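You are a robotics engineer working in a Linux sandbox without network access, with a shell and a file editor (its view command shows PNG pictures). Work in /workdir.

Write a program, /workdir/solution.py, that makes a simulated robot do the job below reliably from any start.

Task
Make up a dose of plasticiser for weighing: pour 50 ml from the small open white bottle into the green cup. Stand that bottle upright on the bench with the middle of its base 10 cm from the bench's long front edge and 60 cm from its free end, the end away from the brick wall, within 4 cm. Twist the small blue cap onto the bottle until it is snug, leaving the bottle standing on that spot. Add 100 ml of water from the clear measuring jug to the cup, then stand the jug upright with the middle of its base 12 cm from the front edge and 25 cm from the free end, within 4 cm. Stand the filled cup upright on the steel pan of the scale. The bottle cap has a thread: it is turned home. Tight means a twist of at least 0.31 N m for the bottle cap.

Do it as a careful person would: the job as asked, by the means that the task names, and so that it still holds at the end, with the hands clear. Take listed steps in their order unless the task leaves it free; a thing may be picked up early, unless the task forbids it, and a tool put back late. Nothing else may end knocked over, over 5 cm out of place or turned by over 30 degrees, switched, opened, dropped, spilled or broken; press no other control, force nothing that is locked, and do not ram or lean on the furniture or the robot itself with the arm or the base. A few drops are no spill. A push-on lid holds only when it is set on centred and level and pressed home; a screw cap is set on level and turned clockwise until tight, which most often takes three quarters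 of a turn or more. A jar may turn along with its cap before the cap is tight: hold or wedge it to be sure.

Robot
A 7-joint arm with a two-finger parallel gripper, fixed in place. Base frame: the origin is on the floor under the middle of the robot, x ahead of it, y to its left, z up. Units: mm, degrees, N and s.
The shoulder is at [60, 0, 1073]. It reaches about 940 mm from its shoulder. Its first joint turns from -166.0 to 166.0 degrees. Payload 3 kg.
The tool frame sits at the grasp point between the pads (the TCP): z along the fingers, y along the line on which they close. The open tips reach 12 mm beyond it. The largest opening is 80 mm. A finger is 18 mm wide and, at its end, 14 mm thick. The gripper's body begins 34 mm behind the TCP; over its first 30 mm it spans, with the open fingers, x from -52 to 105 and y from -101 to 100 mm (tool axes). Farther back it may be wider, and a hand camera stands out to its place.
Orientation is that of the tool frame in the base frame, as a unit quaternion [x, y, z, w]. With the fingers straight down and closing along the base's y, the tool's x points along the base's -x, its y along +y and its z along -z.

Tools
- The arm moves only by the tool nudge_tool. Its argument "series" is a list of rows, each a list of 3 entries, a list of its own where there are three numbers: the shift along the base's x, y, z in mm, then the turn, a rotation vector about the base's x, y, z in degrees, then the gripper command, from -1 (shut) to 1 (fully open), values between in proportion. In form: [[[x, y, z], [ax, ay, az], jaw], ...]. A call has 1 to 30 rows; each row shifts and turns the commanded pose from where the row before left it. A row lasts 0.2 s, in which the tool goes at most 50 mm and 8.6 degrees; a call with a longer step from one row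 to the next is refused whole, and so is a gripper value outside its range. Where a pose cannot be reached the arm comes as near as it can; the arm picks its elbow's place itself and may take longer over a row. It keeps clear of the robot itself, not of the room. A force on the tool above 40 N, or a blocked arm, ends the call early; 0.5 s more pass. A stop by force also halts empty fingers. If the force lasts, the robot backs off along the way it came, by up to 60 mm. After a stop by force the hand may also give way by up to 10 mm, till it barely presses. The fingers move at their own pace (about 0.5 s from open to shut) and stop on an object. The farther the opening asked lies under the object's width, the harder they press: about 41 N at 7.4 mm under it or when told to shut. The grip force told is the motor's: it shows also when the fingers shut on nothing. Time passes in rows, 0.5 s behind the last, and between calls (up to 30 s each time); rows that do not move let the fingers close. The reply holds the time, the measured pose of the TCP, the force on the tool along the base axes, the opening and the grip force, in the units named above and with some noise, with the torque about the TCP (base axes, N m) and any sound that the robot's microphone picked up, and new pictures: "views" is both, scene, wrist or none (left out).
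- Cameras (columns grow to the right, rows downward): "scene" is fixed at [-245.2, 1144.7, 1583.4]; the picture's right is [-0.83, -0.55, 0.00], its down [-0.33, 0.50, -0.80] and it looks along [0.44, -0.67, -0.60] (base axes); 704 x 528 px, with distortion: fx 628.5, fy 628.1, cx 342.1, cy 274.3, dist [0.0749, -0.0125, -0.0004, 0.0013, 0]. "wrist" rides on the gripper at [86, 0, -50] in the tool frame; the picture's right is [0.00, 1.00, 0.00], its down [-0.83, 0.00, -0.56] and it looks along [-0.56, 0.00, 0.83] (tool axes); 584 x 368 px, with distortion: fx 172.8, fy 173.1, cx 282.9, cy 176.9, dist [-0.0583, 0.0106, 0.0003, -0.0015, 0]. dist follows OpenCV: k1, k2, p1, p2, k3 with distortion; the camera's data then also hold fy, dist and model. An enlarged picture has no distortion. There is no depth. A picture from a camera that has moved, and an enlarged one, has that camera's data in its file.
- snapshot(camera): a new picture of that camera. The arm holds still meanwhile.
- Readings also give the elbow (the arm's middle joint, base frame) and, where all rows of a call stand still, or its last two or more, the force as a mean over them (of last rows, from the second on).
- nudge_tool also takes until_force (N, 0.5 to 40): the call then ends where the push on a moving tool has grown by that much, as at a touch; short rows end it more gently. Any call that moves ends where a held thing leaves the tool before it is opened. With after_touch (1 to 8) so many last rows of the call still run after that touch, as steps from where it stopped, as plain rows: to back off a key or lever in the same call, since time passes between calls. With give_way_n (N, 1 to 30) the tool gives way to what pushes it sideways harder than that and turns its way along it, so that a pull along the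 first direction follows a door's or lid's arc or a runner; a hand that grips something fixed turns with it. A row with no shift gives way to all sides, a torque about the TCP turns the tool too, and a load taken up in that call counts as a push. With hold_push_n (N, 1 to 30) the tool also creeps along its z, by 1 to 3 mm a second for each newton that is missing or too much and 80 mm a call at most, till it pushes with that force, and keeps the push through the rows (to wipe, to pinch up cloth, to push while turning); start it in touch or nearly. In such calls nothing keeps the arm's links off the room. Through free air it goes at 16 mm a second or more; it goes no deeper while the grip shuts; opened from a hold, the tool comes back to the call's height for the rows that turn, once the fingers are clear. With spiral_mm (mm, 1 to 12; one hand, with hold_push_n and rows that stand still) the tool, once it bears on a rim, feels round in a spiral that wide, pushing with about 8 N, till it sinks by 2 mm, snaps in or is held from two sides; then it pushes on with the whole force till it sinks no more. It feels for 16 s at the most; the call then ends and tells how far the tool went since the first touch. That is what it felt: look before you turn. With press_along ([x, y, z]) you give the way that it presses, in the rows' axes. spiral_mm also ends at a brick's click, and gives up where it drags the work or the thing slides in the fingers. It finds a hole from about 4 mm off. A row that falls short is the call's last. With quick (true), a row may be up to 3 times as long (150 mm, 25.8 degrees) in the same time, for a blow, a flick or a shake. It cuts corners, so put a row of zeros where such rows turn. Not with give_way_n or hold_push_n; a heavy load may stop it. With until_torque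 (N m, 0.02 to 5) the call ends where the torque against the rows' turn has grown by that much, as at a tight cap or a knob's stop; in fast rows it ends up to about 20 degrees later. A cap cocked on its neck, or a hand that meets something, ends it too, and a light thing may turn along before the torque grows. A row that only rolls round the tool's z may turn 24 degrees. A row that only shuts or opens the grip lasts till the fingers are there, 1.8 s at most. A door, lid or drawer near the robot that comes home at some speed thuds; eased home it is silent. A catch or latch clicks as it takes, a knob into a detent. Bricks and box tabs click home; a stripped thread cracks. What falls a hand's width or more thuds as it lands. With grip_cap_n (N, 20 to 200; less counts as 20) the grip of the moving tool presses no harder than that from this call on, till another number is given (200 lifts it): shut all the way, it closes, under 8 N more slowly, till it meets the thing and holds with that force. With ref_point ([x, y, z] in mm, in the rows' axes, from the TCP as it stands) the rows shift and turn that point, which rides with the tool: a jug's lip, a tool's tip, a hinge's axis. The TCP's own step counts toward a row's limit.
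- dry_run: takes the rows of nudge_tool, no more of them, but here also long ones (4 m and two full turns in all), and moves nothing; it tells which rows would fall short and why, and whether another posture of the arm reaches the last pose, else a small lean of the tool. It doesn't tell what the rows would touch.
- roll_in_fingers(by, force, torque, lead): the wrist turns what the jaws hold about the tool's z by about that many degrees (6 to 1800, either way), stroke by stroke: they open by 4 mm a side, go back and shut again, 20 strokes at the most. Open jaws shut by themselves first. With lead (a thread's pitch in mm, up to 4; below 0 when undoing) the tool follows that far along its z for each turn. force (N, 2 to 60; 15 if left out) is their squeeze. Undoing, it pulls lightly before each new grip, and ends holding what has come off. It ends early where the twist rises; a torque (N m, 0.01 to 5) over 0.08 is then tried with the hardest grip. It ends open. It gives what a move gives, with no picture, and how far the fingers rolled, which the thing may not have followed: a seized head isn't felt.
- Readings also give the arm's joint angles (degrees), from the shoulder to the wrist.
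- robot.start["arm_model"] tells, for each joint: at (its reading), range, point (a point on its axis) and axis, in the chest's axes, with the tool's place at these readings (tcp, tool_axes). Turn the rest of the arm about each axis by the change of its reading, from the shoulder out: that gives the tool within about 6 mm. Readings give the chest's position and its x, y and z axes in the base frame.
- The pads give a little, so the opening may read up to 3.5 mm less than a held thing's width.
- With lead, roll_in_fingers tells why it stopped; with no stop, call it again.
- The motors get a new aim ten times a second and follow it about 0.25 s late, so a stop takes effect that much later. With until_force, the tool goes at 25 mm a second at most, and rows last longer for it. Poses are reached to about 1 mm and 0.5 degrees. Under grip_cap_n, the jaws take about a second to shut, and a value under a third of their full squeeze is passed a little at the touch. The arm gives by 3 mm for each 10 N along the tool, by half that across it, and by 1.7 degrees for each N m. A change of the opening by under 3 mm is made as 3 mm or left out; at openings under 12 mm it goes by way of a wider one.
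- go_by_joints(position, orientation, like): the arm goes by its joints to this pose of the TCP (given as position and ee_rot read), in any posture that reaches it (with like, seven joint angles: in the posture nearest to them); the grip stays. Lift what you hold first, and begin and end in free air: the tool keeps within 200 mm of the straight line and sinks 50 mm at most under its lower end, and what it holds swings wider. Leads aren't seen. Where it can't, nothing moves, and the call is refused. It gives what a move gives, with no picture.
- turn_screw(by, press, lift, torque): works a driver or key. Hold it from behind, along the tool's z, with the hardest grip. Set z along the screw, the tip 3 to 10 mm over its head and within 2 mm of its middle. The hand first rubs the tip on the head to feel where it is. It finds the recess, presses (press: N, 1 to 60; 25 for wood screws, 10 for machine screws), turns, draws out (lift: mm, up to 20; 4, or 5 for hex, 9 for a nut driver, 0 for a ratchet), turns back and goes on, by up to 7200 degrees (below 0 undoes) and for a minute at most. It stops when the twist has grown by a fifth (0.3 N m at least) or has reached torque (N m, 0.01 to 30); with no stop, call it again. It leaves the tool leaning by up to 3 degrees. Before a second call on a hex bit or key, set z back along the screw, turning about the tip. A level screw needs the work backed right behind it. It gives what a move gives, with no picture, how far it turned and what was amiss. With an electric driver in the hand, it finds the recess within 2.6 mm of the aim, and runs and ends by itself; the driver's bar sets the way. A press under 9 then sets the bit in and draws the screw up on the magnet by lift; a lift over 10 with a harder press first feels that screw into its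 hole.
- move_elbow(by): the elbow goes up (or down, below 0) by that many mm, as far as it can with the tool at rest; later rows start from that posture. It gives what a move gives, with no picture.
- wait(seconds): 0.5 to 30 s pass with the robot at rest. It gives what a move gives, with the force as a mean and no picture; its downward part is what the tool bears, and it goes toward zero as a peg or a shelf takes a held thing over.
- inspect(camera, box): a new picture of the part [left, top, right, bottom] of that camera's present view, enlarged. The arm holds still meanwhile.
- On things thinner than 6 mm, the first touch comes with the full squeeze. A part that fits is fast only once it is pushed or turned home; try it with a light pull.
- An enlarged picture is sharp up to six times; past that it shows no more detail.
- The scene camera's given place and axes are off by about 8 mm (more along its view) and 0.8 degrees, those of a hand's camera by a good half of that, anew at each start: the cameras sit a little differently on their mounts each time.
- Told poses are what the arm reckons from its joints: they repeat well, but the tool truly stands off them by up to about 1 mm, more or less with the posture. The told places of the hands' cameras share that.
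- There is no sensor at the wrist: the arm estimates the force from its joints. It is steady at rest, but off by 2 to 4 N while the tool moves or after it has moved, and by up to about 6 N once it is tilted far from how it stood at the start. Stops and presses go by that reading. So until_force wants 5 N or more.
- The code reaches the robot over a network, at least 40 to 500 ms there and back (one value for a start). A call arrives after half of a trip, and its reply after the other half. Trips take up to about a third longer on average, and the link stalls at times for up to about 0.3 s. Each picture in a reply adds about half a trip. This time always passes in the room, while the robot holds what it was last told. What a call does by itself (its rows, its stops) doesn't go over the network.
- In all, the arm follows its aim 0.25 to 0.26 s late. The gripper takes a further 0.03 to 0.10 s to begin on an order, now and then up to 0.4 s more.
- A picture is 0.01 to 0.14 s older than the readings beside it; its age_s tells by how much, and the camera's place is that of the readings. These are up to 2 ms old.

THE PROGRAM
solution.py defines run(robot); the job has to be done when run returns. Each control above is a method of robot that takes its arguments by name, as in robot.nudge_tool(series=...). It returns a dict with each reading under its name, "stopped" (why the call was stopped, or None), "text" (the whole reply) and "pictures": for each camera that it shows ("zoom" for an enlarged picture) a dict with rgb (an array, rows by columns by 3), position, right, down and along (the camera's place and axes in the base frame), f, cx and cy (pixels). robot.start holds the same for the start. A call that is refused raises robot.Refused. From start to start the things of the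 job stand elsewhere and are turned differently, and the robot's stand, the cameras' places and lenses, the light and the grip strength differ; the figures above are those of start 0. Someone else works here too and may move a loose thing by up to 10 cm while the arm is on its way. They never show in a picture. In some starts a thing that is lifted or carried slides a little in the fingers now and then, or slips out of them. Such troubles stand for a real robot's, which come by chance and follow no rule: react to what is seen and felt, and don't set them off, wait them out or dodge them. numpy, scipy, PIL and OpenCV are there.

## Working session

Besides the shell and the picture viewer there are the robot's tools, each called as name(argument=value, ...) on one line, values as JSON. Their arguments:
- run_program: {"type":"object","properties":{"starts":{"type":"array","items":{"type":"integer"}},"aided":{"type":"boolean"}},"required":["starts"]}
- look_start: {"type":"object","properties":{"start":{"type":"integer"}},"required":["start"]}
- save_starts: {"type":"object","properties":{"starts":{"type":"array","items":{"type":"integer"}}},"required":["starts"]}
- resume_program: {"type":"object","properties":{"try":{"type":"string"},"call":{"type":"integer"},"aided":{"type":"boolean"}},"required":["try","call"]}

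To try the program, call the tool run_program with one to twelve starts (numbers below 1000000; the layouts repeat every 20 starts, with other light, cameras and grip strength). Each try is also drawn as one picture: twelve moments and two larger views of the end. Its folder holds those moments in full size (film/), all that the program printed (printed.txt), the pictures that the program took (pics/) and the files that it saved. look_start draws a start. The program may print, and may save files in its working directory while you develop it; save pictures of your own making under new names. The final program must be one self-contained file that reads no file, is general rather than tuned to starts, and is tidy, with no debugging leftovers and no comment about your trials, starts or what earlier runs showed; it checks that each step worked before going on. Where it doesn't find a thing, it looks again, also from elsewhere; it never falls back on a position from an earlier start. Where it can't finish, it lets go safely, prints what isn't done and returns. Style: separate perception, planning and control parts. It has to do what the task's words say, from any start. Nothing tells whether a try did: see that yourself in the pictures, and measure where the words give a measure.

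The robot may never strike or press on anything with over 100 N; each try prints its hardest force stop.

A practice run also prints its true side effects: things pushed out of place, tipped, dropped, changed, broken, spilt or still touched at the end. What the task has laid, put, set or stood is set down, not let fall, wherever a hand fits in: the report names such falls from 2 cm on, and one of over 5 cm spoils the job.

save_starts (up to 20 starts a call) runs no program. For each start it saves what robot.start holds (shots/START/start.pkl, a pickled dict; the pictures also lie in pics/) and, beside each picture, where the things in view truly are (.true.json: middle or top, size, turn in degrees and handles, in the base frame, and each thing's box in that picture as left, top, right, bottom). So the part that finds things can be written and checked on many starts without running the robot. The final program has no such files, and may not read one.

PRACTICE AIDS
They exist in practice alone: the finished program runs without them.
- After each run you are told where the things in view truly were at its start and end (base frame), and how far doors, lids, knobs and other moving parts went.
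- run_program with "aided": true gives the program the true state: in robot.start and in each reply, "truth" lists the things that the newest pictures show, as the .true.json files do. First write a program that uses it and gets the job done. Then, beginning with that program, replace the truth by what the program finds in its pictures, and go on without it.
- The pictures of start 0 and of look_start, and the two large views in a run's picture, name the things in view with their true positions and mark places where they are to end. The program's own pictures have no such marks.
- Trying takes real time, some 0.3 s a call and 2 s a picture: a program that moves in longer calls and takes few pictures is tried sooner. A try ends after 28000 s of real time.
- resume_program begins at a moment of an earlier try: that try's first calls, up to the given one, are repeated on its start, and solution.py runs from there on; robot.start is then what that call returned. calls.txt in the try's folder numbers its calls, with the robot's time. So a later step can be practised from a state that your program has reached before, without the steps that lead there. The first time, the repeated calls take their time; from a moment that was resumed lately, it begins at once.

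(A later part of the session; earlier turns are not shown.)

View /tmp/m.png

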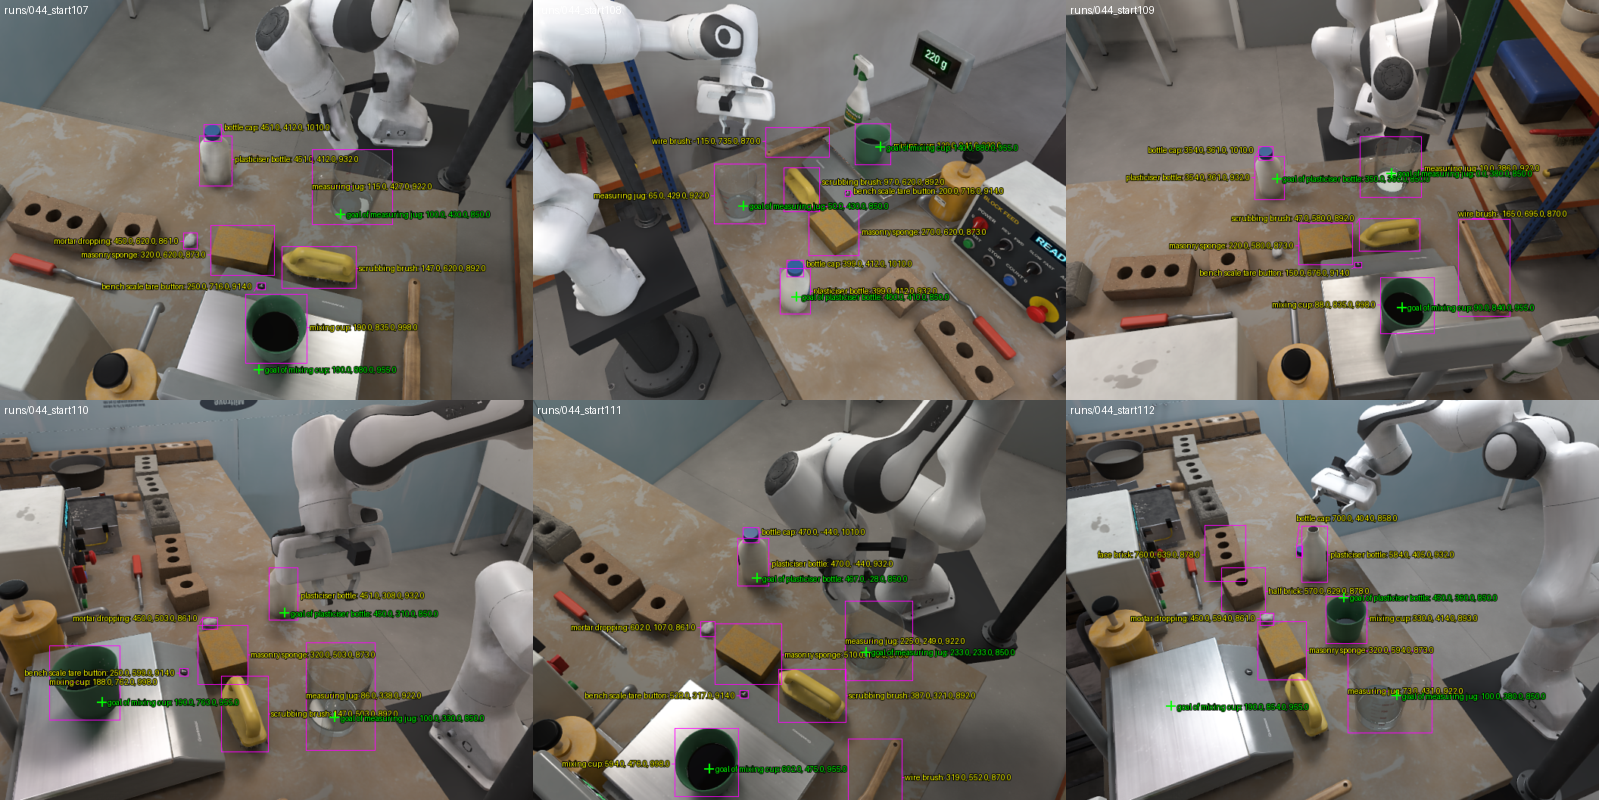

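View /workdir/runs/044_start112/film.png

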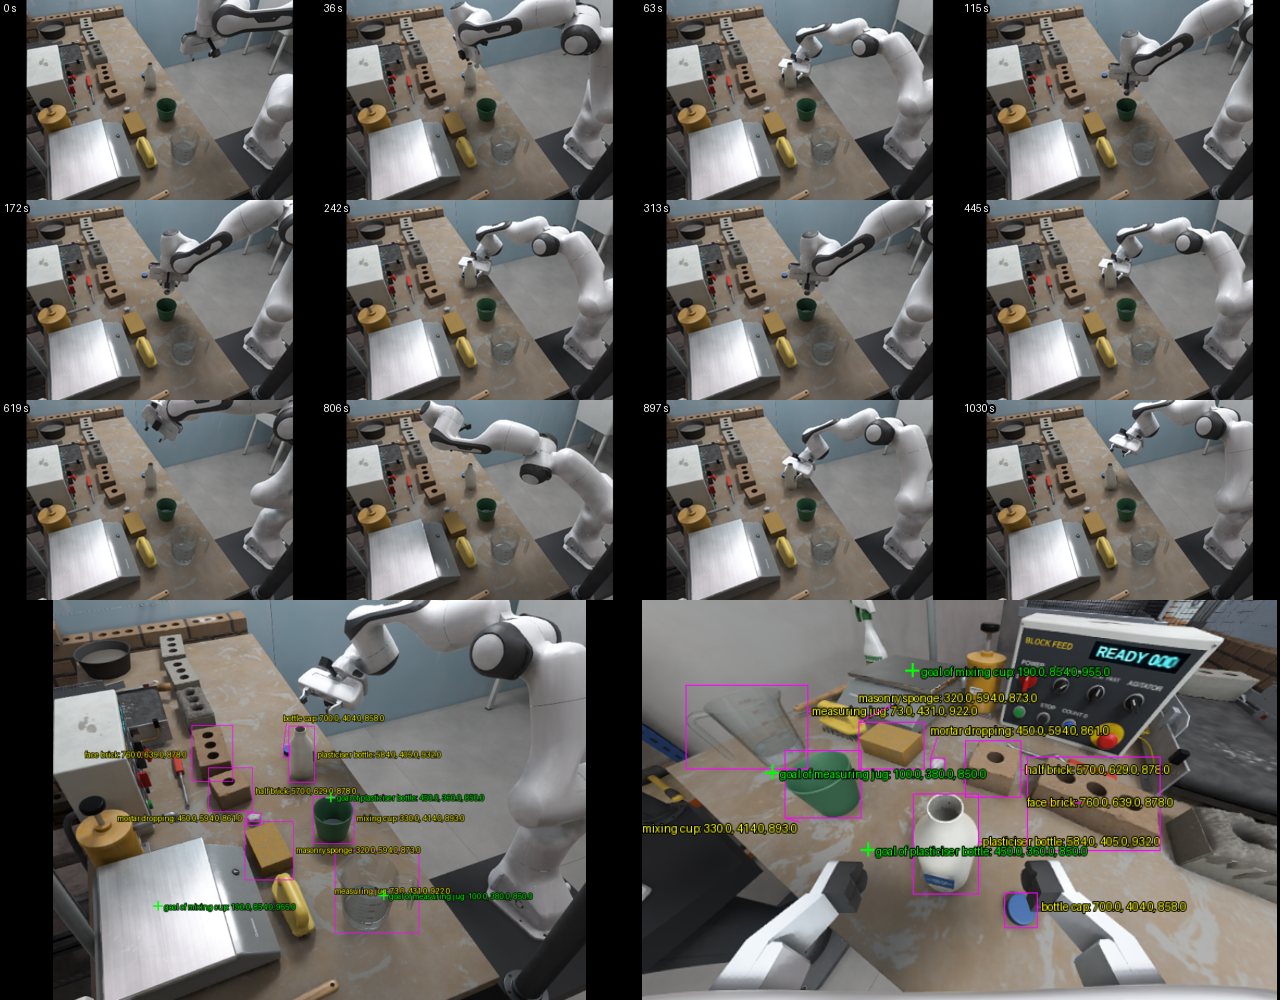

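```bash
cd /workdir && cat src/26_close.py src/45_observer.py
```

```text
# ---- close looks: what the hand holds, the bottle's mouth, the level in the cup

CUP_FLOOR = 4.35                    # the height from which the level counts
CUP_INNER = (36.8, 0.153)           # the inner radius there, and its growth with height
LEAST_READABLE = 12.0               # less cannot be told from the shade along the floor's edge

# How far a held thing may have sunk in the fingers, and how far it may have swung.
SLIDE_RANGE = {"bottle": ((0.0, 10.0, 20.0, 30.0), (0.0, 12.0, 24.0, 36.0)),
               "jug": ((0.0, 10.0, 18.0), (-24.0, -12.0, 0.0, 12.0, 24.0)),
               "cap": ((0.0, 8.0), (-12.0, 0.0, 12.0))}


def mouth_edges():
    ring = circle(1.0, 72)
    return [Edge("light", (MOUTH_RADIUS - 1.0) * ring + HEIGHT["bottle"] * UP, -ring, 0.5)]


def fit_mouth(view, foot):
    """The bottle's foot as its mouth shows it, and the support for that."""
    key, rating = np.r_[foot, 0.0, 0.0], 0.0
    for width, step, count in ((1.2, 0.8, 7), (0.6, 0.25, 3)):
        key, rating = best_of(lambda keys: support(view, mouth_edges(), stance(keys), width),
                              key, [step, step, 0, 0, 0], count, 2)
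    return key[:3], rating


def contours_in_hand(name, eye):
    """The lines of a held thing that show to an eye in its frame. From so close, the jug's water hides its foot."""
    if name == "jug":
        return [jug_contour(eye, foot=False)]
    rings = [ring(radius, height, 2 * int(radius + 6.0)) for radius, height in OUTLINE[name]]
    outer = Contour(flanks(name, eye, 3.0) + (rings[1::2] if name == "bottle" else rings))
    outer.keep(~is_hidden(name, outer.points * [1.03, 1.03, 1.0], eye, np.arange(3.0, 120.0, 2.0)))
    if name == "cap":
        return [outer]
    (bore, low), (_, high) = INNER[name][-2:]
    throat = Contour([ring(bore, low, 44)])
    at_mouth = throat.points + (eye - throat.points) * (high - low) / max(eye[2] - low, 1.0)
    return [outer, Contour([ring(bore, high, 44)]), throat.keep(np.hypot(*at_mouth[:, :2].T) < bore - 0.7)]


def slid(slides, held):
    """Poses in the tool after slides on the pads: shifts along x, y and z, then a turn about y."""
    slides = np.atleast_2d(slides)
    frames = np.tile(np.eye(4), (len(slides), 1, 1))
    frames[:, :3, :3] = Rotation.from_rotvec(slides[:, 3:] * [0.0, 1.0, 0.0], degrees=True).as_matrix()
    frames[:, :3, 3] = (frames[:, :3, :3] @ slides[:, :3, None])[..., 0]
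    return frames @ held


def fit_held(view, name, held, last=None):
    """How a held thing has slid from a pose in the tool: (slide, support, gain in support over the last slide).

    With no last slide the thing has only just been gripped, and the fit is a fine one. Later it is
    sought wherever it may have sunk and swung to without falling.
    """
    fresh = last is None
    last = np.zeros(4) if fresh else last
    down = -np.array([held[0, 2], 0.0, held[2, 2], 0.0]) / np.hypot(held[0, 2], held[2, 2])
    aside = np.array([down[2], 0.0, -down[0], 0.0])

    def rater(near, scale):
        contours = contours_in_hand(name, eye_in(view.tool @ slid(near, held)[0], view))
        return lambda tried: (support(view, contours, view.tool @ slid(tried, held), scale, 0.3)
                              - 0.005 * np.minimum(np.linalg.norm((tried - last) * [1.0, 2.0, 1.0, 0.6], axis=1), 12.0)
                              - 0.02 * np.maximum(np.abs(tried @ aside) - 4.0, 0.0)
                              - 0.05 * np.maximum(-tried @ down - (3.0 if fresh else 1.0), 0.0))

    found = [last]
    if not fresh:
        seeds = [sink * down + [0.0, 0.0, 0.0, turn] for sink, turn in itertools.product(*SLIDE_RANGE[name])]
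        rough = [best_of(rater(seed, 6.0), seed, [2.0, 0.0, 2.0, 2.0], 3, 1) for seed in seeds]
        found += [slide for slide, _ in sorted(rough, key=lambda each: -each[1])[:3]]
    for scale, steps, count in ((2.5, [1.0, 0.6 * fresh, 1.0, 0.8], 3), (1.2, [0.35, 0.3 * fresh, 0.35, 0.3], 2)):
        found = [best_of(rater(each, scale), each, steps, count, 1)[0] for each in found]
    ratings = [float(rater(each, 1.2)(each[None])[0]) for each in found + [last]]
    best = int(np.argmax(ratings[:-1]))
    return found[best], ratings[best], ratings[best] - ratings[-1]


def cup_volume(level):
    depth = max(level - CUP_FLOOR, 0.0)
    low, high = CUP_INNER[0], CUP_INNER[0] + CUP_INNER[1] * depth
    return np.pi * depth * (low * low + low * high + high * high) / 3000.0


def steps_in(chart, places, span):
    """For each column of a chart, where its steepest rise lies, and whether that is a clear one."""
    rise = np.nan_to_num(chart[2 * span:] - chart[:-2 * span])
    near = np.abs(np.arange(len(rise))[:, None] - rise.argmax(0)) < 2 * span
    weights = np.maximum(rise - 0.6 * rise.max(0), 0.0) * near
    return places[span:-span] @ weights / np.maximum(weights.sum(0), 1e-9), rise.max(0) > 0.15


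def true_to_rim(view, cup):
    """The cup's foot, set true to the far part of its rim; None if that doesn't show."""
    ways, offsets = heading(bearing(cup - view.eye) + np.arange(-75.0, 75.1, 2.5)), np.arange(-4.0, 4.0, 0.1)
    rim = cup + (OUTLINE["cup"][-1, 0] + offsets)[:, None, None] * ways + HEIGHT["cup"] * UP
    offsets, clear = steps_in(-view.sample("green", rim), offsets, 8)
    if clear.mean() < 0.4:
        return None
    fit = least_squares(lambda shift: ways[clear, :2] @ shift - offsets[clear], np.zeros(2), loss="cauchy", f_scale=0.2)
    return cup + np.r_[fit.x, 0.0]


def read_level(view, cup):
    """How high the liquid stands on the cup's far wall; None if that doesn't show.

    The level is found where the green begins. A wet film greys the wall above it, so it is then
    measured as the step in brightness, in those columns where nothing is mirrored in the liquid.
    """
    cup = true_to_rim(view, cup)
    if cup is None:
        return None
    ways, heights = heading(bearing(cup - view.eye) + np.arange(-50.0, 50.1, 2.0)), np.arange(CUP_FLOOR - 6.0, 70.0, 0.1)
    wall = cup + (CUP_INNER[0] + CUP_INNER[1] * (heights - CUP_FLOOR))[:, None, None] * ways + heights[:, None, None] * UP
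    wall = wall[:, np.isfinite(view.sample("green", wall)).all(0)]
    if wall.shape[1] < 0.4 * len(ways):
        return None
    levels, clear = steps_in(view.sample("green", wall), heights, 15)
    if clear.mean() < 0.4:
        return CUP_FLOOR
    rough = float(np.median(levels[clear]))
    near = np.abs(heights - rough) < 4.5
    bright = np.exp(view.sample("light", wall[near]))
    bright /= bright[-1]
    dark = np.argsort(bright[heights[near] < rough - 1.0].max(0))[:len(ways) // 3]
    levels, clear = steps_in(bright[:, dark], heights[near], 8)
    return float(np.median(levels[clear])) if clear.mean() > 0.5 else rough


class Observer:
    """Takes the hand's camera to where it can see, and keeps the scene up to date."""

    LOOK_HEIGHT = 370.0
    ALONG_THE_BENCH = (250.0, 500.0, 750.0, 1000.0)

    def __init__(self, arm, planner):
        self.arm, self.planner, self.scene = arm, planner, planner.scene
        first = arm.robot.start["pictures"]["wrist"]
        self.mount = Mount(np.linalg.inv(arm.tool) @ camera_pose(first))
        self.camera = self.view_of(first)
        self.yaws = []

    def view_of(self, picture):
        return View(picture, self.mount, self.arm.gap)

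    def wide(self):
        return self.view_of(self.arm.robot.snapshot(camera="wrist")["pictures"]["wrist"])

    def enlarged(self, low, high):
        size = np.array(self.camera.hidden.shape[::-1])
        half = np.clip((np.clip(high, 0, size) - np.clip(low, 0, size)) / 2.0, size / 12.0, size / 2.0)
        middle = np.clip((np.clip(high, 0, size) + np.clip(low, 0, size)) / 2.0, half, size - half)
        box = np.round(np.r_[middle - half, middle + half]).astype(int).tolist()
        return self.view_of(self.arm.robot.inspect(camera="wrist", box=box)["pictures"]["zoom"])

    def doubled(self):
        """The middle of the picture, twice as large."""
        size = np.array(self.camera.hidden.shape[::-1])
        return self.enlarged(size * 0.24, size * 0.74)

    def close_up(self, points):
        self.camera.told = self.arm.tool @ self.mount.in_tool
        pixels = self.camera.project(points)
        return self.enlarged(pixels.min(0) - 4.0, pixels.max(0) + 4.0)

    def close_up_of(self, name, foot, margin=16.0):
        extra = 40.0 * (name == "jug")
        return self.close_up(np.vstack([foot + circle(radius + margin + extra * (height > 0.0), 12) + height * UP
                                        for radius, height in OUTLINE[name]]))

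    def go_to_view(self, camera, target):
        """Aim the camera at a target, turned otherwise than for the last looks; tells whether it could."""
        way = self.planner.way_to_view(self.arm.joints, camera, target, self.arm.gap, self.yaws[-3:])
        if way is not None:
            self.arm.swing(way)
            self.yaws.append(bearing((self.arm.tool @ self.mount.in_tool)[:3, 1]))
        return way is not None

    def go_over(self, place, height=LOOK_HEIGHT):
        """Look down on a place, from nearer to the robot if it must be."""
        inward = heading(bearing(ARM_FOOT - place))
        return any(self.go_to_view(place + (height + rise) * UP + back * inward, place)
                   for rise, back in ((0.0, 0.0), (0.0, 90.0), (60.0, -60.0), (0.0, 180.0)))

    # ---- the things of the job

    def face(self, name):
        """What a thing is told by, and how high over its foot that is: a capped bottle by its cap."""
        return ("cap", CAP_HOME * UP) if name == "bottle" and self.scene.capped else (name, 0.0 * UP)

    def confirm(self, name, foot, yaw=None, reach=8.0, held=None, strictness=1.0):
        """Take a close look where a thing should stand and note it if it does. Gives that picture, or None."""
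        shape, rise = self.face(name)
        view = self.close_up_of(shape, foot + rise)
        if held is not None:
            view = view.without_thing(*held)
        foot, yaw, rating = fit_thing(view, shape, foot + rise, yaw, reach)
        if rating < strictness * LEAST_SUPPORT[shape] or (shape == "bottle" and not has_dark_mouth(view, foot)):
            return None
        self.scene.foot[name], self.scene.yaw[name] = foot - rise, yaw
        return view

    def spot(self, name, view=None, held=None):
        """Seek a thing from where the arm is; tells whether it was seen."""
        scene = self.scene
        if name in scene.foot and self.confirm(name, scene.foot[name], held=held):
            return True
        view = view or self.wide()
        if held is not None:
            view = view.without_thing(*held)
        shape, rise = self.face(name)
        level = scene.foot[name][2] if name in scene.foot else BENCH_Z
        frame = pose(rise + (level - BENCH_Z) * UP) @ (scene.bench.frame if scene.bench else pose(BENCH_Z * UP))
        x, y, _ = eye_in(frame, view)
        xs = np.arange(max(x - 350.0, 10.0) if scene.bench else x - 350.0, x + 350.0, 2.0)
        ys = np.arange(10.0, 340.0, 2.0) if scene.bench and level < PAN_Z else np.arange(y - 350.0, y + 350.0, 2.0)
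        found = likely_feet(view, shape, frame, xs, ys)
        return any(self.confirm(name, foot - rise, reach=12.0, held=held)
                   for foot, _, rating in found if rating > 0.6 * LEAST_SUPPORT[shape])

    def locate(self, name):
        """Find a thing from above: where it was last seen, else anywhere along the bench."""
        scene = self.scene
        places = [scene.bench.point(u, 140.0) for u in self.ALONG_THE_BENCH]
        if name in scene.foot:
            places = [scene.foot[name]] + sorted(places, key=lambda place: np.linalg.norm(place - scene.foot[name]))
        for place in places:
            if self.go_over(place) and self.spot(name):
                if np.linalg.norm(scene.foot[name] - place) < 60.0 or not self.go_over(scene.foot[name]) or self.spot(name):
                    return scene.foot[name]
        raise Trouble(f"the {name} is not to be seen")

    def check_others(self, name=None, held=None):
        """Follow up the other things in view that no longer stand where they stood."""
        view = self.wide() if held is None else self.wide().without_thing(*held)
        for other, foot in list(self.scene.foot.items()):
            shape, rise = self.face(other)
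            shows = np.isfinite(view.sample("light", foot + rise + circle(40.0, 8) + HEIGHT[shape] * UP)).all()
            if other != name and shows:
                if fit_thing(view, shape, foot + rise, self.scene.yaw.get(other))[2] < 0.8 * LEAST_SUPPORT[shape]:
                    self.spot(other, view, held)

    # ---- the first look round

    def find_cup(self):
        """Bring the camera over the cup, led by the start pictures or else by a look round."""
        level, span = pose(BENCH_Z * UP), np.arange(-900.0, 1000.0, 6.0)
        pictures = self.arm.robot.start["pictures"]
        found = [each for view in (View(pictures["scene"]), self.view_of(pictures["wrist"]))
                 for each in likely_feet(view, "cup", level, span, span)]
        places = [foot for foot, _, rating in sorted(found, key=lambda each: -each[2])[:2] if rating > 0.4]
        around = bearing(self.arm.tool[:3, 3] - ARM_FOOT) + np.array([0.0, 50.0, -50.0, 100.0, -100.0])
        places += list(ARM_FOOT * [1.0, 1.0, 0.0] + BENCH_Z * UP + 430.0 * heading(around))
        for place in places:
            if self.go_over(place, 420.0) and self.spot("cup"):
                if np.linalg.norm(self.scene.foot["cup"] - place) < 100.0 or self.go_over(self.scene.foot["cup"], 420.0):
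                    return
        raise Trouble("the cup is not to be seen")

    def find_bench(self):
        """Find the front edge from over the cup and follow it to the free end. Gives the pictures taken.

        The arm goes on only as far as the edge is seen to run, since a rack stands beyond the end.
        """
        cup, views = self.scene.foot["cup"], []
        for _ in range(3):
            views += [self.doubled(), self.wide()]
            bench, rating = find_front(views[-1], cup)
            if rating > 0.4:
                break
            self.go_over(cup, 450.0)
        else:
            raise Trouble("the bench's front edge is not to be seen")
        self.scene.bench = Bench(bench.point(-900.0, 0.0), bench.yaw)
        along = -260.0
        for _ in range(7):
            if not self.go_over(bench.point(along, 140.0), 390.0):
                break
            views += [self.doubled(), self.wide()]
            abreast = bench.local(views[-1].eye)[0]
            corner, rating = find_corner(views[-1], bench, abreast - 150.0, abreast + 120.0)
            if rating > 0.68:
                self.scene.bench = corner
                return views
            along -= 160.0 if front_support(views[-1], bench, abreast - 130.0, abreast) > 0.6 else 15.0
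        self.scene.bench = None
        raise Trouble("the bench's free end is not to be seen")

    def sight_end(self):
        """Find the free end again from right over it, where nothing but the floor shows beyond. Gives that picture."""
        bench = self.scene.bench
        for u, v, height in ((45.0, 160.0, 340.0), (20.0, 100.0, 400.0), (70.0, 220.0, 400.0), (70.0, 40.0, 300.0)):
            if self.go_to_view(bench.point(u, v, height), bench.point(u, v + 20.0)):
                view = self.wide()
                corner, rating = find_corner(view, bench, -70.0, 70.0)
                if rating > 0.62:
                    self.scene.bench = corner
                    return view
        raise Trouble("the bench's free end is not to be seen from above")

    def find_pan(self):
        bench = self.scene.bench
        for u, v, height in ((340.0, 260.0, 430.0), (450.0, 290.0, 440.0), (260.0, 230.0, 470.0)):
            if self.go_to_view(bench.point(u, v, height), bench.point(u, 520.0, PAN_Z - BENCH_Z)):
                pan, rating = find_pan([self.wide()], bench)
                if rating > 0.6:
                    self.scene.pan = pan
                    return
        raise Trouble("the scale's pan is not to be seen")

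    def survey(self):
        """Find the bench, the pan and all things of the job, and learn how the camera sits."""
        scene = self.scene
        self.find_cup()
        views = self.find_bench()
        self.mount.learn(views[::2], scene.bench)
        end_view = self.sight_end()
        self.find_pan()
        for u, height in ((760.0, 390.0), (580.0, 310.0)):
            if self.go_over(scene.bench.point(u, 130.0), height):
                views += [self.doubled(), self.wide()]
                self.mount.learn(views[-2:-1], scene.bench)
                for name in ("bottle", "cap"):
                    if name not in scene.foot:
                        self.spot(name, views[-1])
        scene.bench = refit_bench(views[1::2], end_view, scene.bench)
        self.spot("cup", views[-1])
        for name in ("cap", "bottle", "jug"):
            if name not in scene.foot:
                self.locate(name)
        scene.surveyed = True
```

```bash
cd /workdir && cat src/50_hands.py
```

```text
class Loose(Trouble):
    """A thing has slid in the fingers, or out of them, and is to be gripped anew."""


def exceeds(slide, limits):
    return np.linalg.norm(slide[:3]) >= limits[0] or abs(slide[3]) >= limits[1]


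class Handler:
    """Takes things up and puts them down, checking by eye and by touch."""

    SLIDE = {"bottle": (2.5, 1.2), "jug": (4.0, 2.5), "cap": (4.5, 4.0)}     # the least shift and turn that count
    LOOSE = {"bottle": (9.0, 8.0), "jug": (7.0, 9.0), "cap": (6.5, 4.0)}     # those that call for a new grip
    LEAST_SUPPORT = {"bottle": 0.42, "jug": 0.3, "cap": 0.45}

    def __init__(self, arm, observer, planner):
        self.arm, self.observer, self.planner, self.scene = arm, observer, planner, planner.scene
        self.grip = None        # how the hand holds something, if it does
        self.key = None         # that thing's stance
        self.origin = None      # where it stood
        self.taken = None       # its pose in the tool when it was gripped
        self.looks = None       # that pose as the camera saw it
        self.slide = None       # how it has slid since
        self.hold_seen = True   # whether the last look showed that
        self.unseen = 0         # how many holds in a row were given up because it did not

    @property
    def held(self):
        """The held thing's name and its present pose."""
        return self.grip.name, self.arm.tool @ self.grip.held

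    def go_to_hover(self, plans):
        """Open the fingers and go to the start of the best of these plans. Gives that plan, or None."""
        plans = [plan for plan in plans if plan.hover is not None]
        choice = plans and self.planner.best_way(self.arm.joints, np.array([plan.hover for plan in plans]),
                                                 np.array([plan.merit for plan in plans]), self.arm.gap)
        if not choice:
            return None
        self.arm.grip(plans[choice[0]].grip.opening)
        self.arm.swing(choice[1])
        return plans[choice[0]]

    def pick(self, name, planning):
        """Find a thing, take it up in the best way that planning offers and give that plan."""
        for _ in range(4):
            self.observer.locate(name)
            self.observer.check_others(name)
            plan = self.go_to_hover(planning())
            if plan is not None and self.take(plan.grip, plan.yaw):
                return plan
        raise Trouble(f"the {name} could not be taken up")

    def take(self, grip, yaw):
        """From the hover go in, grip and lift a little; back out if the thing has moved or isn't held."""
        arm, scene, name = self.arm, self.scene, grip.name
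        planned, passed = scene.foot[name], []
        for offset in grip.way_in:
            passed.append(grip.tool_at(upright_key(scene.foot[name], yaw), offset))
            arm.glide(passed[-1], 120.0)
            seen = self.observer.confirm(name, scene.foot[name], yaw, strictness=0.75)
            turned = name == "jug" and abs(wrap(scene.yaw[name] - yaw)) > 8.0
            if not seen or turned or np.linalg.norm(scene.foot[name] - planned) > 9.0:
                break
        else:
            key = upright_key(scene.foot[name], yaw)
            arm.glide(grip.tool_at(key, grip.way_in[-1]))
            if not arm.press(grip.tool_at(key)[:3, 3] - arm.aim[:3, 3], 9.0, 4.0):
                if self.close_on(grip, key):
                    return True
            arm.grip(grip.opening)
        arm.glide(np.array(passed[::-1]), 120.0)
        return False

    def pinch(self, grip):
        self.arm.grip(SHUT)
        return grip.gap[0] <= self.arm.gap <= grip.gap[1]

    def close_on(self, grip, key):
        """Shut the fingers, note how the thing looks in them and try the hold with a small lift.

        A centring grip pinches twice, a quarter turn apart.
        """
        if not self.pinch(grip):
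            return False
        if grip.name in self.SLIDE:
            self.looks = slid(fit_held(self.view_hold(grip), grip.name, grip.held)[0], grip.held)[0]
        if grip.centring:
            first, key = key, key + [0.0, 0.0, 0.0, 90.0, 0.0]
            self.arm.grip(self.arm.gap + 5.0)
            self.arm.grip(grip.opening)
            self.arm.glide(np.array([grip.tool_at(each, 25.0 * UP) for each in (first, key)]), 80.0, 40.0)
            self.arm.glide(grip.tool_at(key), 30.0)
            if not self.pinch(grip):
                return False
        self.grip, self.key, self.origin = copy.copy(grip), key, key[:3]
        self.taken, self.slide, self.hold_seen = grip.held, np.zeros(4), True
        del self.scene.foot[grip.name]
        self.lift(12.0, 30.0)
        return True

    def lift(self, height, speed=50.0):
        self.carry([np.r_[self.key[:2], max(self.key[2], self.origin[2] + height), self.key[3:]]], speed)

    def carry(self, keys, speed=120.0, turn_speed=28.0):
        """Take the held thing through key stances."""
        keys = np.array([self.key] + list(keys))
        try:
            self.arm.glide(key_path(keys[None], self.grip.held, 20.0, 4.0)[0], speed, turn_speed)
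            self.key = keys[-1]
        except Trouble:
            self.key = key_of(self.held[1], self.key[3])
            raise
        finally:
            self.check_hold()

    def check_hold(self):
        if self.arm.gap < self.grip.gap[0] or "left the tool" in (self.arm.reading["stopped"] or ""):
            name, self.grip = self.grip.name, None
            self.scene.foot[name] = np.r_[self.key[:2], BENCH_Z]
            raise Loose(f"the {name} slipped out of the fingers")

    def view_hold(self, grip):
        foot = (self.arm.tool @ grip.held)[:3, 3]
        return self.observer.close_up_of("cap", foot, 10.0) if grip.name == "cap" else self.observer.wide()

    def watch_hold(self):
        """Look how the thing sits in the fingers and allow for any slide. Tells whether it has slid."""
        name = self.grip.name
        if name not in self.SLIDE:
            return False
        slide, rating, gain = fit_held(self.view_hold(self.grip), name, self.looks, self.slide)
        self.hold_seen = rating > self.LEAST_SUPPORT[name]
        if rating < 0.75 * self.LEAST_SUPPORT[name] or gain < 0.06 or not exceeds(slide - self.slide, self.SLIDE[name]):
            return False
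        self.slide, self.grip.held = slide, slid(slide, self.taken)[0]
        return True

    def demand_firm_hold(self):
        """Ask for a new grip if the thing has slid far, or is out of sight where a new grip may bring it back."""
        name = self.grip.name
        self.unseen = 0 if self.hold_seen else self.unseen + 1
        if exceeds(self.slide, self.LOOSE[name]) or 0 < self.unseen <= 3:
            raise Loose(f"the {name} no longer sits as it was gripped")

    def put_down(self, goal):
        """Carry the held thing to a goal, set it down and draw the hand back."""
        if abs(self.key[4]) < 5.0:
            self.lift(self.grip.height - (self.origin[2] - BENCH_Z))
        merits, paths = placings(self.planner, self.grip, self.arm.joints[None], self.key[None], goal)
        if merits[0] < 0.0:
            raise Trouble(f"there is no free way for the {self.grip.name}")
        self.carry(paths[0, 1:4])
        self.watch_hold()
        self.carry(paths[0, 4:], 80.0)
        self.set_down(goal[2])

    def set_down(self, level):
        """Lower the held thing until it stands, let go and draw the hand back."""
        arm, grip = self.arm, self.grip
        self.watch_hold()
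        self.carry([np.r_[self.key[:2], level + 25.0, self.key[3], 0.0]], 50.0)
        for _ in range(3):
            touched = arm.press(-45.0 * UP, 8.0, 1.5)
            self.check_hold()
            if touched and self.held[1][2, 3] < level + 4.0:
                break
        if not touched:
            raise Trouble(f"the {grip.name} found nothing to stand on")
        self.scene.foot[grip.name], self.scene.yaw[grip.name] = np.r_[self.held[1][:2, 3], level], self.key[3]
        self.grip = None
        arm.grip(grip.opening)
        turned = stance(upright_key(np.zeros(3), self.key[3]))
        arm.glide(np.array([pose(carried(turned, offset)) @ arm.aim for offset in grip.way_in[::-1]]), 100.0)

    def let_go(self):
        """After a mishap: stand whatever is still in the fingers on the bench and take the hand clear."""
        arm = self.arm
        try:
            if self.grip is not None:
                self.observer.check_others(held=self.held)
                self.put_down(free_spot(self.planner, self.grip.name, np.r_[self.origin[:2], BENCH_Z], 60.0)[0])
                return
        except Trouble:
            if self.grip is not None:
                self.carry([np.r_[self.key[:4], 0.0]])
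                self.scene.foot[self.grip.name], self.grip = np.r_[self.key[:2], BENCH_Z], None
        arm.aim = arm.tool
        if arm.opening == SHUT and arm.gap > 0.6 and arm.reading["gripper_force"] > 5.0:
            for _ in range(5):
                if arm.press(-75.0 * UP, 8.0, 2.5):
                    break
        if arm.opening == SHUT:
            arm.grip(OPEN if arm.gap > 8.0 or arm.tool[2, 2] > -0.7 else 30.0)
        self.draw_back()

    def draw_back(self):
        """Leave along the fingers and rise, unless there is more room straight up."""
        arm = self.arm
        back, rise = -70.0 * arm.tool[:3, 2], max(BENCH_Z + 260.0 - arm.tool[2, 3], 10.0) * UP
        corners = ((back, back * [1.0, 1.0, 0.0] + np.maximum(rise, back * UP)), (0.3 * rise, rise))
        offsets = [np.r_[np.linspace(np.zeros(3), first, 4), np.linspace(first, last, 6)] for first, last in corners]
        ways = np.array([[pose(offset) @ arm.aim for offset in each] for each in offsets])
        near = tuple(name for name, foot in self.scene.foot.items() if np.linalg.norm((foot - arm.tool[:3, 3])[:2]) < 70.0)
        safety = self.planner.follow(np.array([arm.joints] * 2), ways, arm.gap, touching=near + ("bench",))[0]
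        arm.glide(ways[int(safety[0] < min(safety[1], 0.2))], 80.0)


# A dip: the tilt that it reached, how much a slide may have taken off that, the doubt about it, and whether it was short.
Dip = collections.namedtuple("Dip", "tilt sag doubt short")


class Doser:
    """Pours a dose into the cup in dips and reads the level between them.

    While much is missing, the vessel runs dry at each tilt, so that its shape limits what can come out.
    The rest is topped up in short dips.
    """

    FIRST_TILT = {"bottle": 75.0, "jug": 54.0}      # up to which even a well filled vessel keeps everything
    TILT_DOUBT = {"bottle": 1.4, "jug": 1.8}        # how well the tilt is known from one hold to another
    SAG_DOUBT = 0.3                                 # how well it is known what a slide has taken off the tilt
    SHORT_SHARE = {"bottle": 0.6, "jug": 0.85}      # of what could flow out, that does so in a short dip
    LONG_DIP, SHORT_DIP = 7.0, 0.5                  # s
    TOP_UP = 20.0
    CLOSE_ENOUGH = (2.2, 3.5)                       # in a steady hold; after a slide
    LEAST_GAIN = 1.5                                # that tells a flow from the gauge's noise

    def __init__(self, handler, name, amount, before=None):
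        self.handler, self.name, self.amount = handler, name, amount
        self.arm, self.observer, self.scene = handler.arm, handler.observer, handler.scene
        self.tilt = self.FIRST_TILT[name]           # up to which the vessel keeps everything in its present hold
        self.sure_tilt = self.tilt                  # the same in any hold
        self.wet_tilt = np.inf                      # the tilt at which it last poured
        self.last = None                            # a dip that is yet to be gauged
        self.dry = False                            # whether the last dip was a short one that gave nothing
        self.before = before                        # what the cup held at first
        self.poured = 0.0

    @property
    def missing(self):
        return self.amount - self.poured

    def pour(self, goal):
        """With the vessel in the hand, pour until the dose is in the cup."""
        handler = self.handler
        pouring, course = Pouring(handler.planner, handler.grip, goal), None
        self.tilt, self.last = self.sure_tilt, None
        handler.lift(handler.grip.height)
        for _ in range(40):
            if course is None:
                course = self.go_to_gauge(pouring)
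            has_slid = self.follow_hold(pouring.gauge_key(*course))
            if not self.gauge():
                course = None
            elif self.missing < self.CLOSE_ENOUGH[has_slid]:
                return
            elif self.tilt > pouring.high - 1.0:
                raise Trouble(f"the {self.name} has run empty after {self.poured:.0f} ml")
            else:
                handler.demand_firm_hold()
                self.dip(pouring, *course)
        raise Trouble(f"only {self.poured:.0f} ml have come out of the {self.name}")

    def follow_hold(self, key):
        """If the vessel has slid, bring it back to this stance and count only on what is sure of its tilts."""
        handler = self.handler
        has_slid = handler.watch_hold()
        if not handler.hold_seen:
            self.last = None
        if has_slid:
            sag = max(key[4] - key_of(handler.held[1], key[3])[4], 0.0) + self.SAG_DOUBT
            self.tilt, self.last = self.sure_tilt, self.last and self.last._replace(sag=sag)
            handler.carry([key], 50.0, 10.0)
        return has_slid

    def go_to_gauge(self, pouring):
        """Choose the heading to pour in and go where the camera looks into the cup: (yaw, side)."""
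        merit, _, yaw, side = pouring.headings(self.arm.joints[None], self.handler.key[None])
        if merit < 0.0:
            raise Trouble(f"there is no room to pour from the {self.name}")
        self.handler.carry(pouring.to_gauge(self.handler.key, yaw, side)[1:])
        return yaw, side

    def gauge(self):
        """Read how much has been poured. If the cup has been moved, find it again instead and say no."""
        handler, cup = self.handler, self.scene.foot["cup"]
        view = self.observer.confirm("cup", cup, reach=12.0, held=handler.held)
        if view is None:
            if not self.observer.spot("cup", held=handler.held):
                aside = handler.key + np.r_[90.0 * heading(bearing(handler.key[:3] - cup)) + 40.0 * UP, 0.0, 0.0]
                if handler.grip.rate(handler.planner, self.arm.joints, [[handler.key, aside]])[0][0] > 0.0:
                    handler.carry([aside])
                if not self.observer.spot("cup", held=handler.held):
                    raise Trouble("the cup is no longer in view")
            return False
        level = read_level(view, self.scene.foot["cup"])
        if level is None or cup_volume(level) < (self.before or 0.0) + self.poured - 18.0:
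            raise Trouble("the level in the cup is not to be seen")
        self.note(cup_volume(level))
        return True

    def note(self, volume):
        """Take in what the cup holds, which cannot fall much."""
        if self.before is None:
            self.before = volume
        gain = max(volume - self.before - self.poured, -2.0)
        self.poured += gain
        if self.last is not None:
            self.learn(self.last, gain)
            self.last = None

    def learn(self, dip, gain):
        """Tell from a dip's gain how far the vessel can now be tilted; a short one has left some of what could flow."""
        name = self.name
        if gain >= self.LEAST_GAIN and self.before + self.poured > LEAST_READABLE:
            self.tilt = self.sure_tilt = next_tilt(name, self.sure_tilt, gain)
            self.wet_tilt = dip.tilt
        left = max(gain, 0.0) * (1.0 / self.SHORT_SHARE[name] - 1.0) * dip.short
        self.tilt = max(self.tilt, next_tilt(name, dip.tilt - dip.sag, -left))
        self.sure_tilt = max(self.sure_tilt, min(self.tilt - dip.doubt, self.wet_tilt - 0.4))
        self.dry = dip.short and gain < self.LEAST_GAIN

    def allowance(self):
        """How much the next dip may set free, and whether it is to be a short one."""
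        if self.missing > self.TOP_UP:
            return 0.88 * self.missing - 7.0, False
        return self.missing + 3.5 if self.dry else 0.8 * self.missing / self.SHORT_SHARE[self.name], True

    def dip(self, pouring, yaw, side):
        """Tilt the vessel over the cup by as much as the missing amount allows, and come back."""
        handler, (amount, short) = self.handler, self.allowance()
        tilt = next_tilt(self.name, self.tilt, amount)
        way = pouring.dip(yaw, side, max(self.tilt - 5.0, pouring.low))
        handler.carry(way[1:])
        handler.carry(pouring.tilting(yaw, handler.key[4], tilt - 0.8), turn_speed=4.0)
        lag = handler.key[4] - key_of(handler.held[1], yaw)[4]
        handler.carry([pour_key(self.name, pouring.cup, yaw, tilt + lag)], turn_speed=2.0)
        self.arm.rest(self.SHORT_DIP if short else self.LONG_DIP)
        reached, unslid = key_of(handler.held[1], yaw)[4], key_of(self.arm.tool @ handler.taken, yaw)[4]
        self.last = Dip(reached, 0.0, self.TILT_DOUBT[self.name] + max(reached - unslid, 0.0), short)
        handler.carry(pouring.tilting(yaw, handler.key[4], way[-1][4]) + way[::-1])


class Capper:
    """Sets the cap on the bottle, runs it down its thread and tightens it."""

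    RUNNING_PUSH = 12.0
    FIRM_PUSH = 37.0        # the bench's friction under this push is what holds the bottle against the twist
    TWIST_ERROR = 0.03      # how far the arm's reading of the twist may be off
    PECKS = sorted(itertools.product((0.0, 2.0, -2.0, 4.0, -4.0), (0.0, 1.8, -1.8), [0.0]), key=np.linalg.norm)

    def __init__(self, handler):
        self.handler = handler
        self.arm, self.observer, self.planner, self.scene = handler.arm, handler.observer, handler.planner, handler.scene
        self.grip = cap_grip()
        self.sank = []          # for each turn on the thread, whether the cap went down
        self.twist = 0.0
        self.begun = False

    @property
    def roll(self):
        return np.degrees(self.arm.joints[6])

    def set_on(self):
        """Fetch the cap and seat it level on the neck."""
        handler = self.handler
        for _ in range(3):
            goal = handler.pick("cap", lambda: cap_plans(self.planner)).goal
            if goal is None:
                break
            handler.put_down(goal)
        else:
            raise Trouble("the cap does not stay in easy reach")
        route = cap_route(handler.origin, self.scene.foot["bottle"], handler.key[3])
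        if handler.grip.rate(self.planner, self.arm.joints, [[handler.key] + route])[0][0] < 0.0:
            raise Trouble("there is no free way for the cap")
        handler.carry(route, 100.0)
        self.seat(self.sight_mouth())
        self.scene.capped = True
        handler.grip = None

    def sight_mouth(self):
        """The middle of the mouth, seen from two sides so that the camera's own errors cancel."""
        handler, feet = self.handler, []
        for turn in (self.roll - STROKE[0] - 180.0, 180.0):
            handler.carry([handler.key + [0.0, 0.0, 0.0, turn, 0.0]], turn_speed=40.0)
            foot = self.scene.foot["bottle"]
            view = self.observer.close_up(foot + circle(MOUTH_RADIUS + 12.0, 12) + HEIGHT["bottle"] * UP)
            foot, rating = fit_mouth(view, foot)
            if rating < 0.4:
                raise Trouble("the bottle's mouth is not where it stood")
            feet.append(foot + (self.arm.tool - view.tool)[:3, 3] * [1.0, 1.0, 0.0])
        self.scene.foot["bottle"] = np.mean(feet, 0)
        return self.scene.foot["bottle"] + HEIGHT["bottle"] * UP

    def seat(self, mouth):
        """Lower the cap over the neck; where it meets the rim, try again close by, chiefly along the pads."""
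        handler, yaw = self.handler, self.handler.key[3]
        handler.watch_hold()
        handler.demand_firm_hold()
        for offset in carried(pose(turn=yaw * UP), self.PECKS):
            handler.carry([upright_key(mouth + offset, yaw, 4.0)], 40.0)
            handler.carry([upright_key(mouth + offset, yaw, -4.5)], 10.0)
            if self.arm.tool[2, 3] - self.arm.aim[2, 3] < 2.4:
                self.arm.bear_down(self.RUNNING_PUSH)
                if mouth[2] - 18.0 < handler.held[1][2, 3] < mouth[2] - 4.5:
                    return
                self.arm.bear_down(0.0)
            handler.carry([upright_key(mouth + offset, yaw, 4.0)], 30.0)
        handler.lift(handler.grip.height)
        raise Trouble("the cap does not go over the neck")

    def come_back(self):
        """Return to a cap that already sits on the bottle."""
        foot = self.observer.locate("bottle") + CAP_HOME * UP
        if self.handler.go_to_hover(plans_over_cap(self.planner, foot)) is None:
            raise Trouble("there is no free way to the cap")

    def release(self):
        """Take the push off, so that no finger drags the cap along, and open."""
        self.arm.shift(self.arm.tool[:3, 3] - self.arm.aim[:3, 3] + 2.5 * UP, 30.0)
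        self.arm.grip(self.grip.opening)

    def regrip(self):
        """Let go, turn back to the start of a stroke and grip the cap anew, level and with the whole pads."""
        arm = self.arm
        self.release()
        foot, yaw = self.scene.foot["bottle"] + CAP_HOME * UP, bearing(arm.aim[:3, 0])
        keys = [upright_key(foot, yaw + turn) for turn in (0.0, 0.0, self.roll - STROKE[0])]
        arm.glide(key_path([keys], self.grip.held)[0], 60.0, 40.0)
        if arm.press(-4.0 * UP, 9.0):
            raise Trouble("the fingers met the bottle")
        if not self.handler.pinch(self.grip) or arm.gap < 2.0 * OUTLINE["cap"][0, 0] - 0.9:
            raise Trouble("the fingers missed the cap's middle")

    def turn(self, angle, push, drop=0.0, step=8.0):
        """Turn the cap on under a push. Gives how far it sank, or None if that was cut short."""
        arm = self.arm
        if self.roll + angle > STROKE[1] + 10.0 or arm.tool[2, 3] < BENCH_Z + CAP_HOME + 3.0:
            self.regrip()
        steady = abs(arm.push - push) < 5.0 or arm.bear_down(push, 0.8 if push > 30.0 else 2.0)
        before = arm.tool[2, 3]
        if not steady or arm.twist(angle, drop, step):
            self.regrip()
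            return None
        self.scene.foot["bottle"] = np.r_[arm.tool[:2, 3], BENCH_Z]
        return before - arm.tool[2, 3]

    def run_down(self):
        """Turn the cap under a light push until it has gone down its thread and sinks no more."""
        drop = THREAD_LEAD * 70.0 / 360.0
        for _ in range(14):
            sunk = self.turn(70.0, self.RUNNING_PUSH, drop)
            if sunk is not None:
                self.sank.append(sunk > 0.45 * drop)
            if sum(self.sank) >= 2 and not any(self.sank[-2:]):
                return
        raise Trouble("the cap does not run down its thread")

    def mean_twist(self, push, count):
        """The twist as the cap is turned on in small steps under this push, eased where the arm stops at it."""
        twists, least = [], 0.9 * push
        for _ in range(2 * count):
            if self.turn(4.0, push, step=2.0) is None:
                push = max(push - 0.8, least)
            else:
                twists.append(self.arm.torque)
            if len(twists) == count:
                return np.mean(twists[3:])
        raise Trouble("the push on the cap does not stay steady")

    def tighten(self):
        """Press the bottle onto the bench and turn until it has been dragged round for a while."""
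        self.regrip()
        idle = self.mean_twist(0.0, 14)
        for _ in range(3):
            self.twist = max(self.twist, self.mean_twist(self.FIRM_PUSH, 18) - idle)
            if self.twist > TIGHT:
                return
        if self.twist < TIGHT - self.TWIST_ERROR:
            raise Trouble(f"the cap's twist came to only {self.twist:.2f} N m")

    def close(self):
        """Do what is left to do of the capping, and take the hand clear."""
        if self.scene.capped:
            self.come_back()
        else:
            self.set_on()
        try:
            self.regrip()
            self.run_down()
            self.tighten()
        finally:
            self.release()
            self.arm.shift(90.0 * UP)
```

```bash
cd /workdir && cat src/60_job.py; ls runs/044_start112/pics | grep png | tr '\n' ' '
```

```text
# ======================================================================================
# The job
# ======================================================================================

class Job:
    """The steps of the task. Each can be begun again after a mishap and goes on from where it was."""

    TRIES = 5
    NEW_GRIPS = 30
    LEAST_ROOM = 14.0

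    def __init__(self, robot):
        self.arm, self.scene = Arm(robot), Scene()
        self.planner = Planner(self.scene)
        self.observer = Observer(self.arm, self.planner)
        self.handler = Handler(self.arm, self.observer, self.planner)
        self.capper = Capper(self.handler)
        self.dosers = {"bottle": Doser(self.handler, "bottle", PLASTICISER_DOSE, before=0.0),
                       "jug": Doser(self.handler, "jug", WATER_DOSE)}

    def steps(self):
        return [("find the bench and the things", self.observer.survey),
                ("pour the plasticiser", lambda: self.dose("bottle")),
                ("stand the bottle on its spot", lambda: self.stand("bottle")),
                ("cap the bottle", self.cap),
                ("add the water", lambda: self.dose("jug")),
                ("stand the jug on its spot", lambda: self.stand("jug")),
                ("stand the cup on the scale", self.weigh),
                ("check that all is in place", self.check)]

    def attempt(self, step):
        """Do a step, and after a mishap free the hand and begin it again. Gives what the step reports."""
        failures, slips = 0, 0
        while True:
            try:
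                return step()
            except Trouble as trouble:
                print(f"Mishap: {trouble}.")
                self.free_hand()
                slips += isinstance(trouble, Loose)
                failures += not isinstance(trouble, Loose)
                if failures == self.TRIES or slips == self.NEW_GRIPS:
                    raise

    def free_hand(self):
        for _ in range(3):
            try:
                return self.handler.let_go()
            except Trouble as trouble:
                print(f"Mishap while letting go: {trouble}.")

    def goal_of(self, name):
        """Where a vessel is to stand; the cup is moved away first if it is in the way."""
        spot = self.scene.bench.point(*SPOTS[name])
        if free_spot(self.planner, name, spot)[1] < self.LEAST_ROOM and self.scene.foot["cup"][2] < PAN_Z:
            if self.handler.grip is not None:
                self.handler.let_go()
            plan = self.handler.pick("cup", lambda: cup_plans(self.planner, [clear_place(self.planner)]))
            self.handler.put_down(plan.goal)
        goal, room = free_spot(self.planner, name, spot)
        if room < 5.0:
            raise Trouble(f"the {name}'s spot is not free")
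        return goal

    def take_vessel(self, name, planning):
        """Have a vessel in the hand; gives where it is to stand."""
        goal = self.goal_of(name)
        if self.handler.grip is None:
            self.handler.pick(name, lambda: vessel_plans(self.planner, name, goal, planning))
        return goal

    def dose(self, name):
        self.dosers[name].pour(self.take_vessel(name, pouring_plan))
        return f"{self.dosers[name].poured:.0f} ml"

    def miss(self, name):
        """Look how far a vessel stands from its spot."""
        return np.linalg.norm(self.observer.locate(name) - self.scene.bench.point(*SPOTS[name]))

    def stand(self, name):
        for _ in range(3):
            if self.handler.grip is None and (miss := self.miss(name)) < SPOT_TOLERANCE - 10.0:
                return f"{miss:.0f} mm off"
            self.handler.put_down(self.take_vessel(name, moving_plan))
        raise Trouble(f"the {name} does not stay on its spot")

    def cap(self):
        if self.capper.begun:
            self.stand("bottle")
        self.capper.begun = True
        self.capper.close()
        return f"{self.capper.twist:.2f} N m, " + self.stand("bottle")

    def weigh(self):
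        scene = self.scene
        goals = [scene.pan - nearer * heading(scene.bench.yaw + 90.0) for nearer in (0.0, 20.0, 40.0, 55.0)]
        for _ in range(3):
            if scene.foot["cup"][2] == PAN_Z:
                offset = np.abs(scene.bench.local(self.observer.locate("cup")) - scene.bench.local(scene.pan))[:2]
                if (offset + OUTLINE["cup"][0, 0] < np.array(PAN_SIZE) / 2.0).all():
                    return f"{np.linalg.norm(offset):.0f} mm from the pan's middle"
            self.handler.put_down(self.handler.pick("cup", lambda: cup_plans(self.planner, goals)).goal)
        raise Trouble("the cup does not stay on the pan")

    def check(self):
        return ", ".join(f"{name} {self.stand(name)}" for name in SPOTS)


def run(robot):
    job = Job(robot)
    steps = job.steps()
    for index, (title, step) in enumerate(steps):
        try:
            report = job.attempt(step)
        except Trouble:
            print("Not done: " + "; ".join(title for title, _ in steps[index:]) + ".")
            return
        print(f"Done: {title}" + (f" ({report})." if report else "."))
000_scene.png 000_wrist.png 002_wrist.png 003_zoom.png 004_zoom.png 005_wrist.png 009_zoom.png 010_wrist.png 014_zoom.png 015_wrist.png 017_wrist.png 021_wrist.png 027_zoom.png 028_wrist.png 030_zoom.png 031_zoom.png 036_zoom.png 037_wrist.png 038_zoom.png 041_wrist.png 042_zoom.png 046_zoom.png 047_wrist.png 052_zoom.png 054_zoom.png 059_wrist.png 064_wrist.png 065_zoom.png 073_wrist.png 075_zoom.png 083_wrist.png 086_zoom.png 094_wrist.png 095_zoom.png 103_wrist.png 104_zoom.png 112_wrist.png 113_zoom.png 114_wrist.png 116_wrist.png 119_wrist.png 130_zoom.png 131_wrist.png 139_zoom.png 141_zoom.png 145_wrist.png 150_wrist.png 152_zoom.png 160_wrist.png 161_zoom.png 168_wrist.png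 169_zoom.png 176_wrist.png 177_zoom.png 184_wrist.png 185_zoom.png 192_wrist.png 194_zoom.png 195_wrist.png 197_wrist.png 199_wrist.png 206_zoom.png 207_wrist.png 211_zoom.png 213_zoom.png 217_wrist.png 222_wrist.png 224_zoom.png 225_wrist.png 227_wrist.png 229_wrist.png 238_zoom.png 239_wrist.png 245_zoom.png 247_zoom.png 252_wrist.png 256_wrist.png 257_zoom.png 264_wrist.png 265_zoom.png 271_wrist.png 272_zoom.png 279_wrist.png 281_zoom.png 282_wrist.png 284_wrist.png 286_wrist.png 293_zoom.png 294_wrist.png 298_zoom.png 300_zoom.png 304_wrist.png 308_wrist.png 309_zoom.png 316_wrist.png 317_zoom.png 323_wrist.png 326_zoom.png 327_wrist.png 329_wrist.png 331_wrist.png 340_zoom.png 341_wrist.png 349_zoom.png 351_zoom.png 355_wrist.png 359_wrist.png 361_zoom.png 368_wrist.png 369_zoom.png 375_wrist.png 377_zoom.png 378_wrist.png 380_wrist.png 383_wrist.png 389_zoom.png 390_wrist.png 394_zoom.png 396_zoom.png 400_wrist.png 405_wrist.png 406_zoom.png 412_wrist.png 414_zoom.png 420_wrist.png 422_zoom.png 429_wrist.png 431_zoom.png 432_zoom.png 433_wrist.png 434_zoom.png 435_wrist.png 436_wrist.png 438_wrist.png 440_wrist.png 448_zoom.png 449_wrist.png 456_zoom.png 458_zoom.png 462_wrist.png 466_wrist.png 468_zoom.png 474_wrist.png 475_zoom.png 482_wrist.png 483_zoom.png 489_wrist.png 491_zoom.png 492_wrist.png 494_wrist.png 496_wrist.png 503_zoom.png 504_wrist.png 508_zoom.png 510_zoom.png 514_wrist.png 518_wrist.png 519_zoom.png 525_wrist.png 526_zoom.png 533_wrist.png 534_zoom.png 540_wrist.png 541_zoom.png 547_wrist.png 548_zoom.png 555_wrist.png 557_zoom.png 558_wrist.png 560_wrist.png 562_wrist.png 
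```

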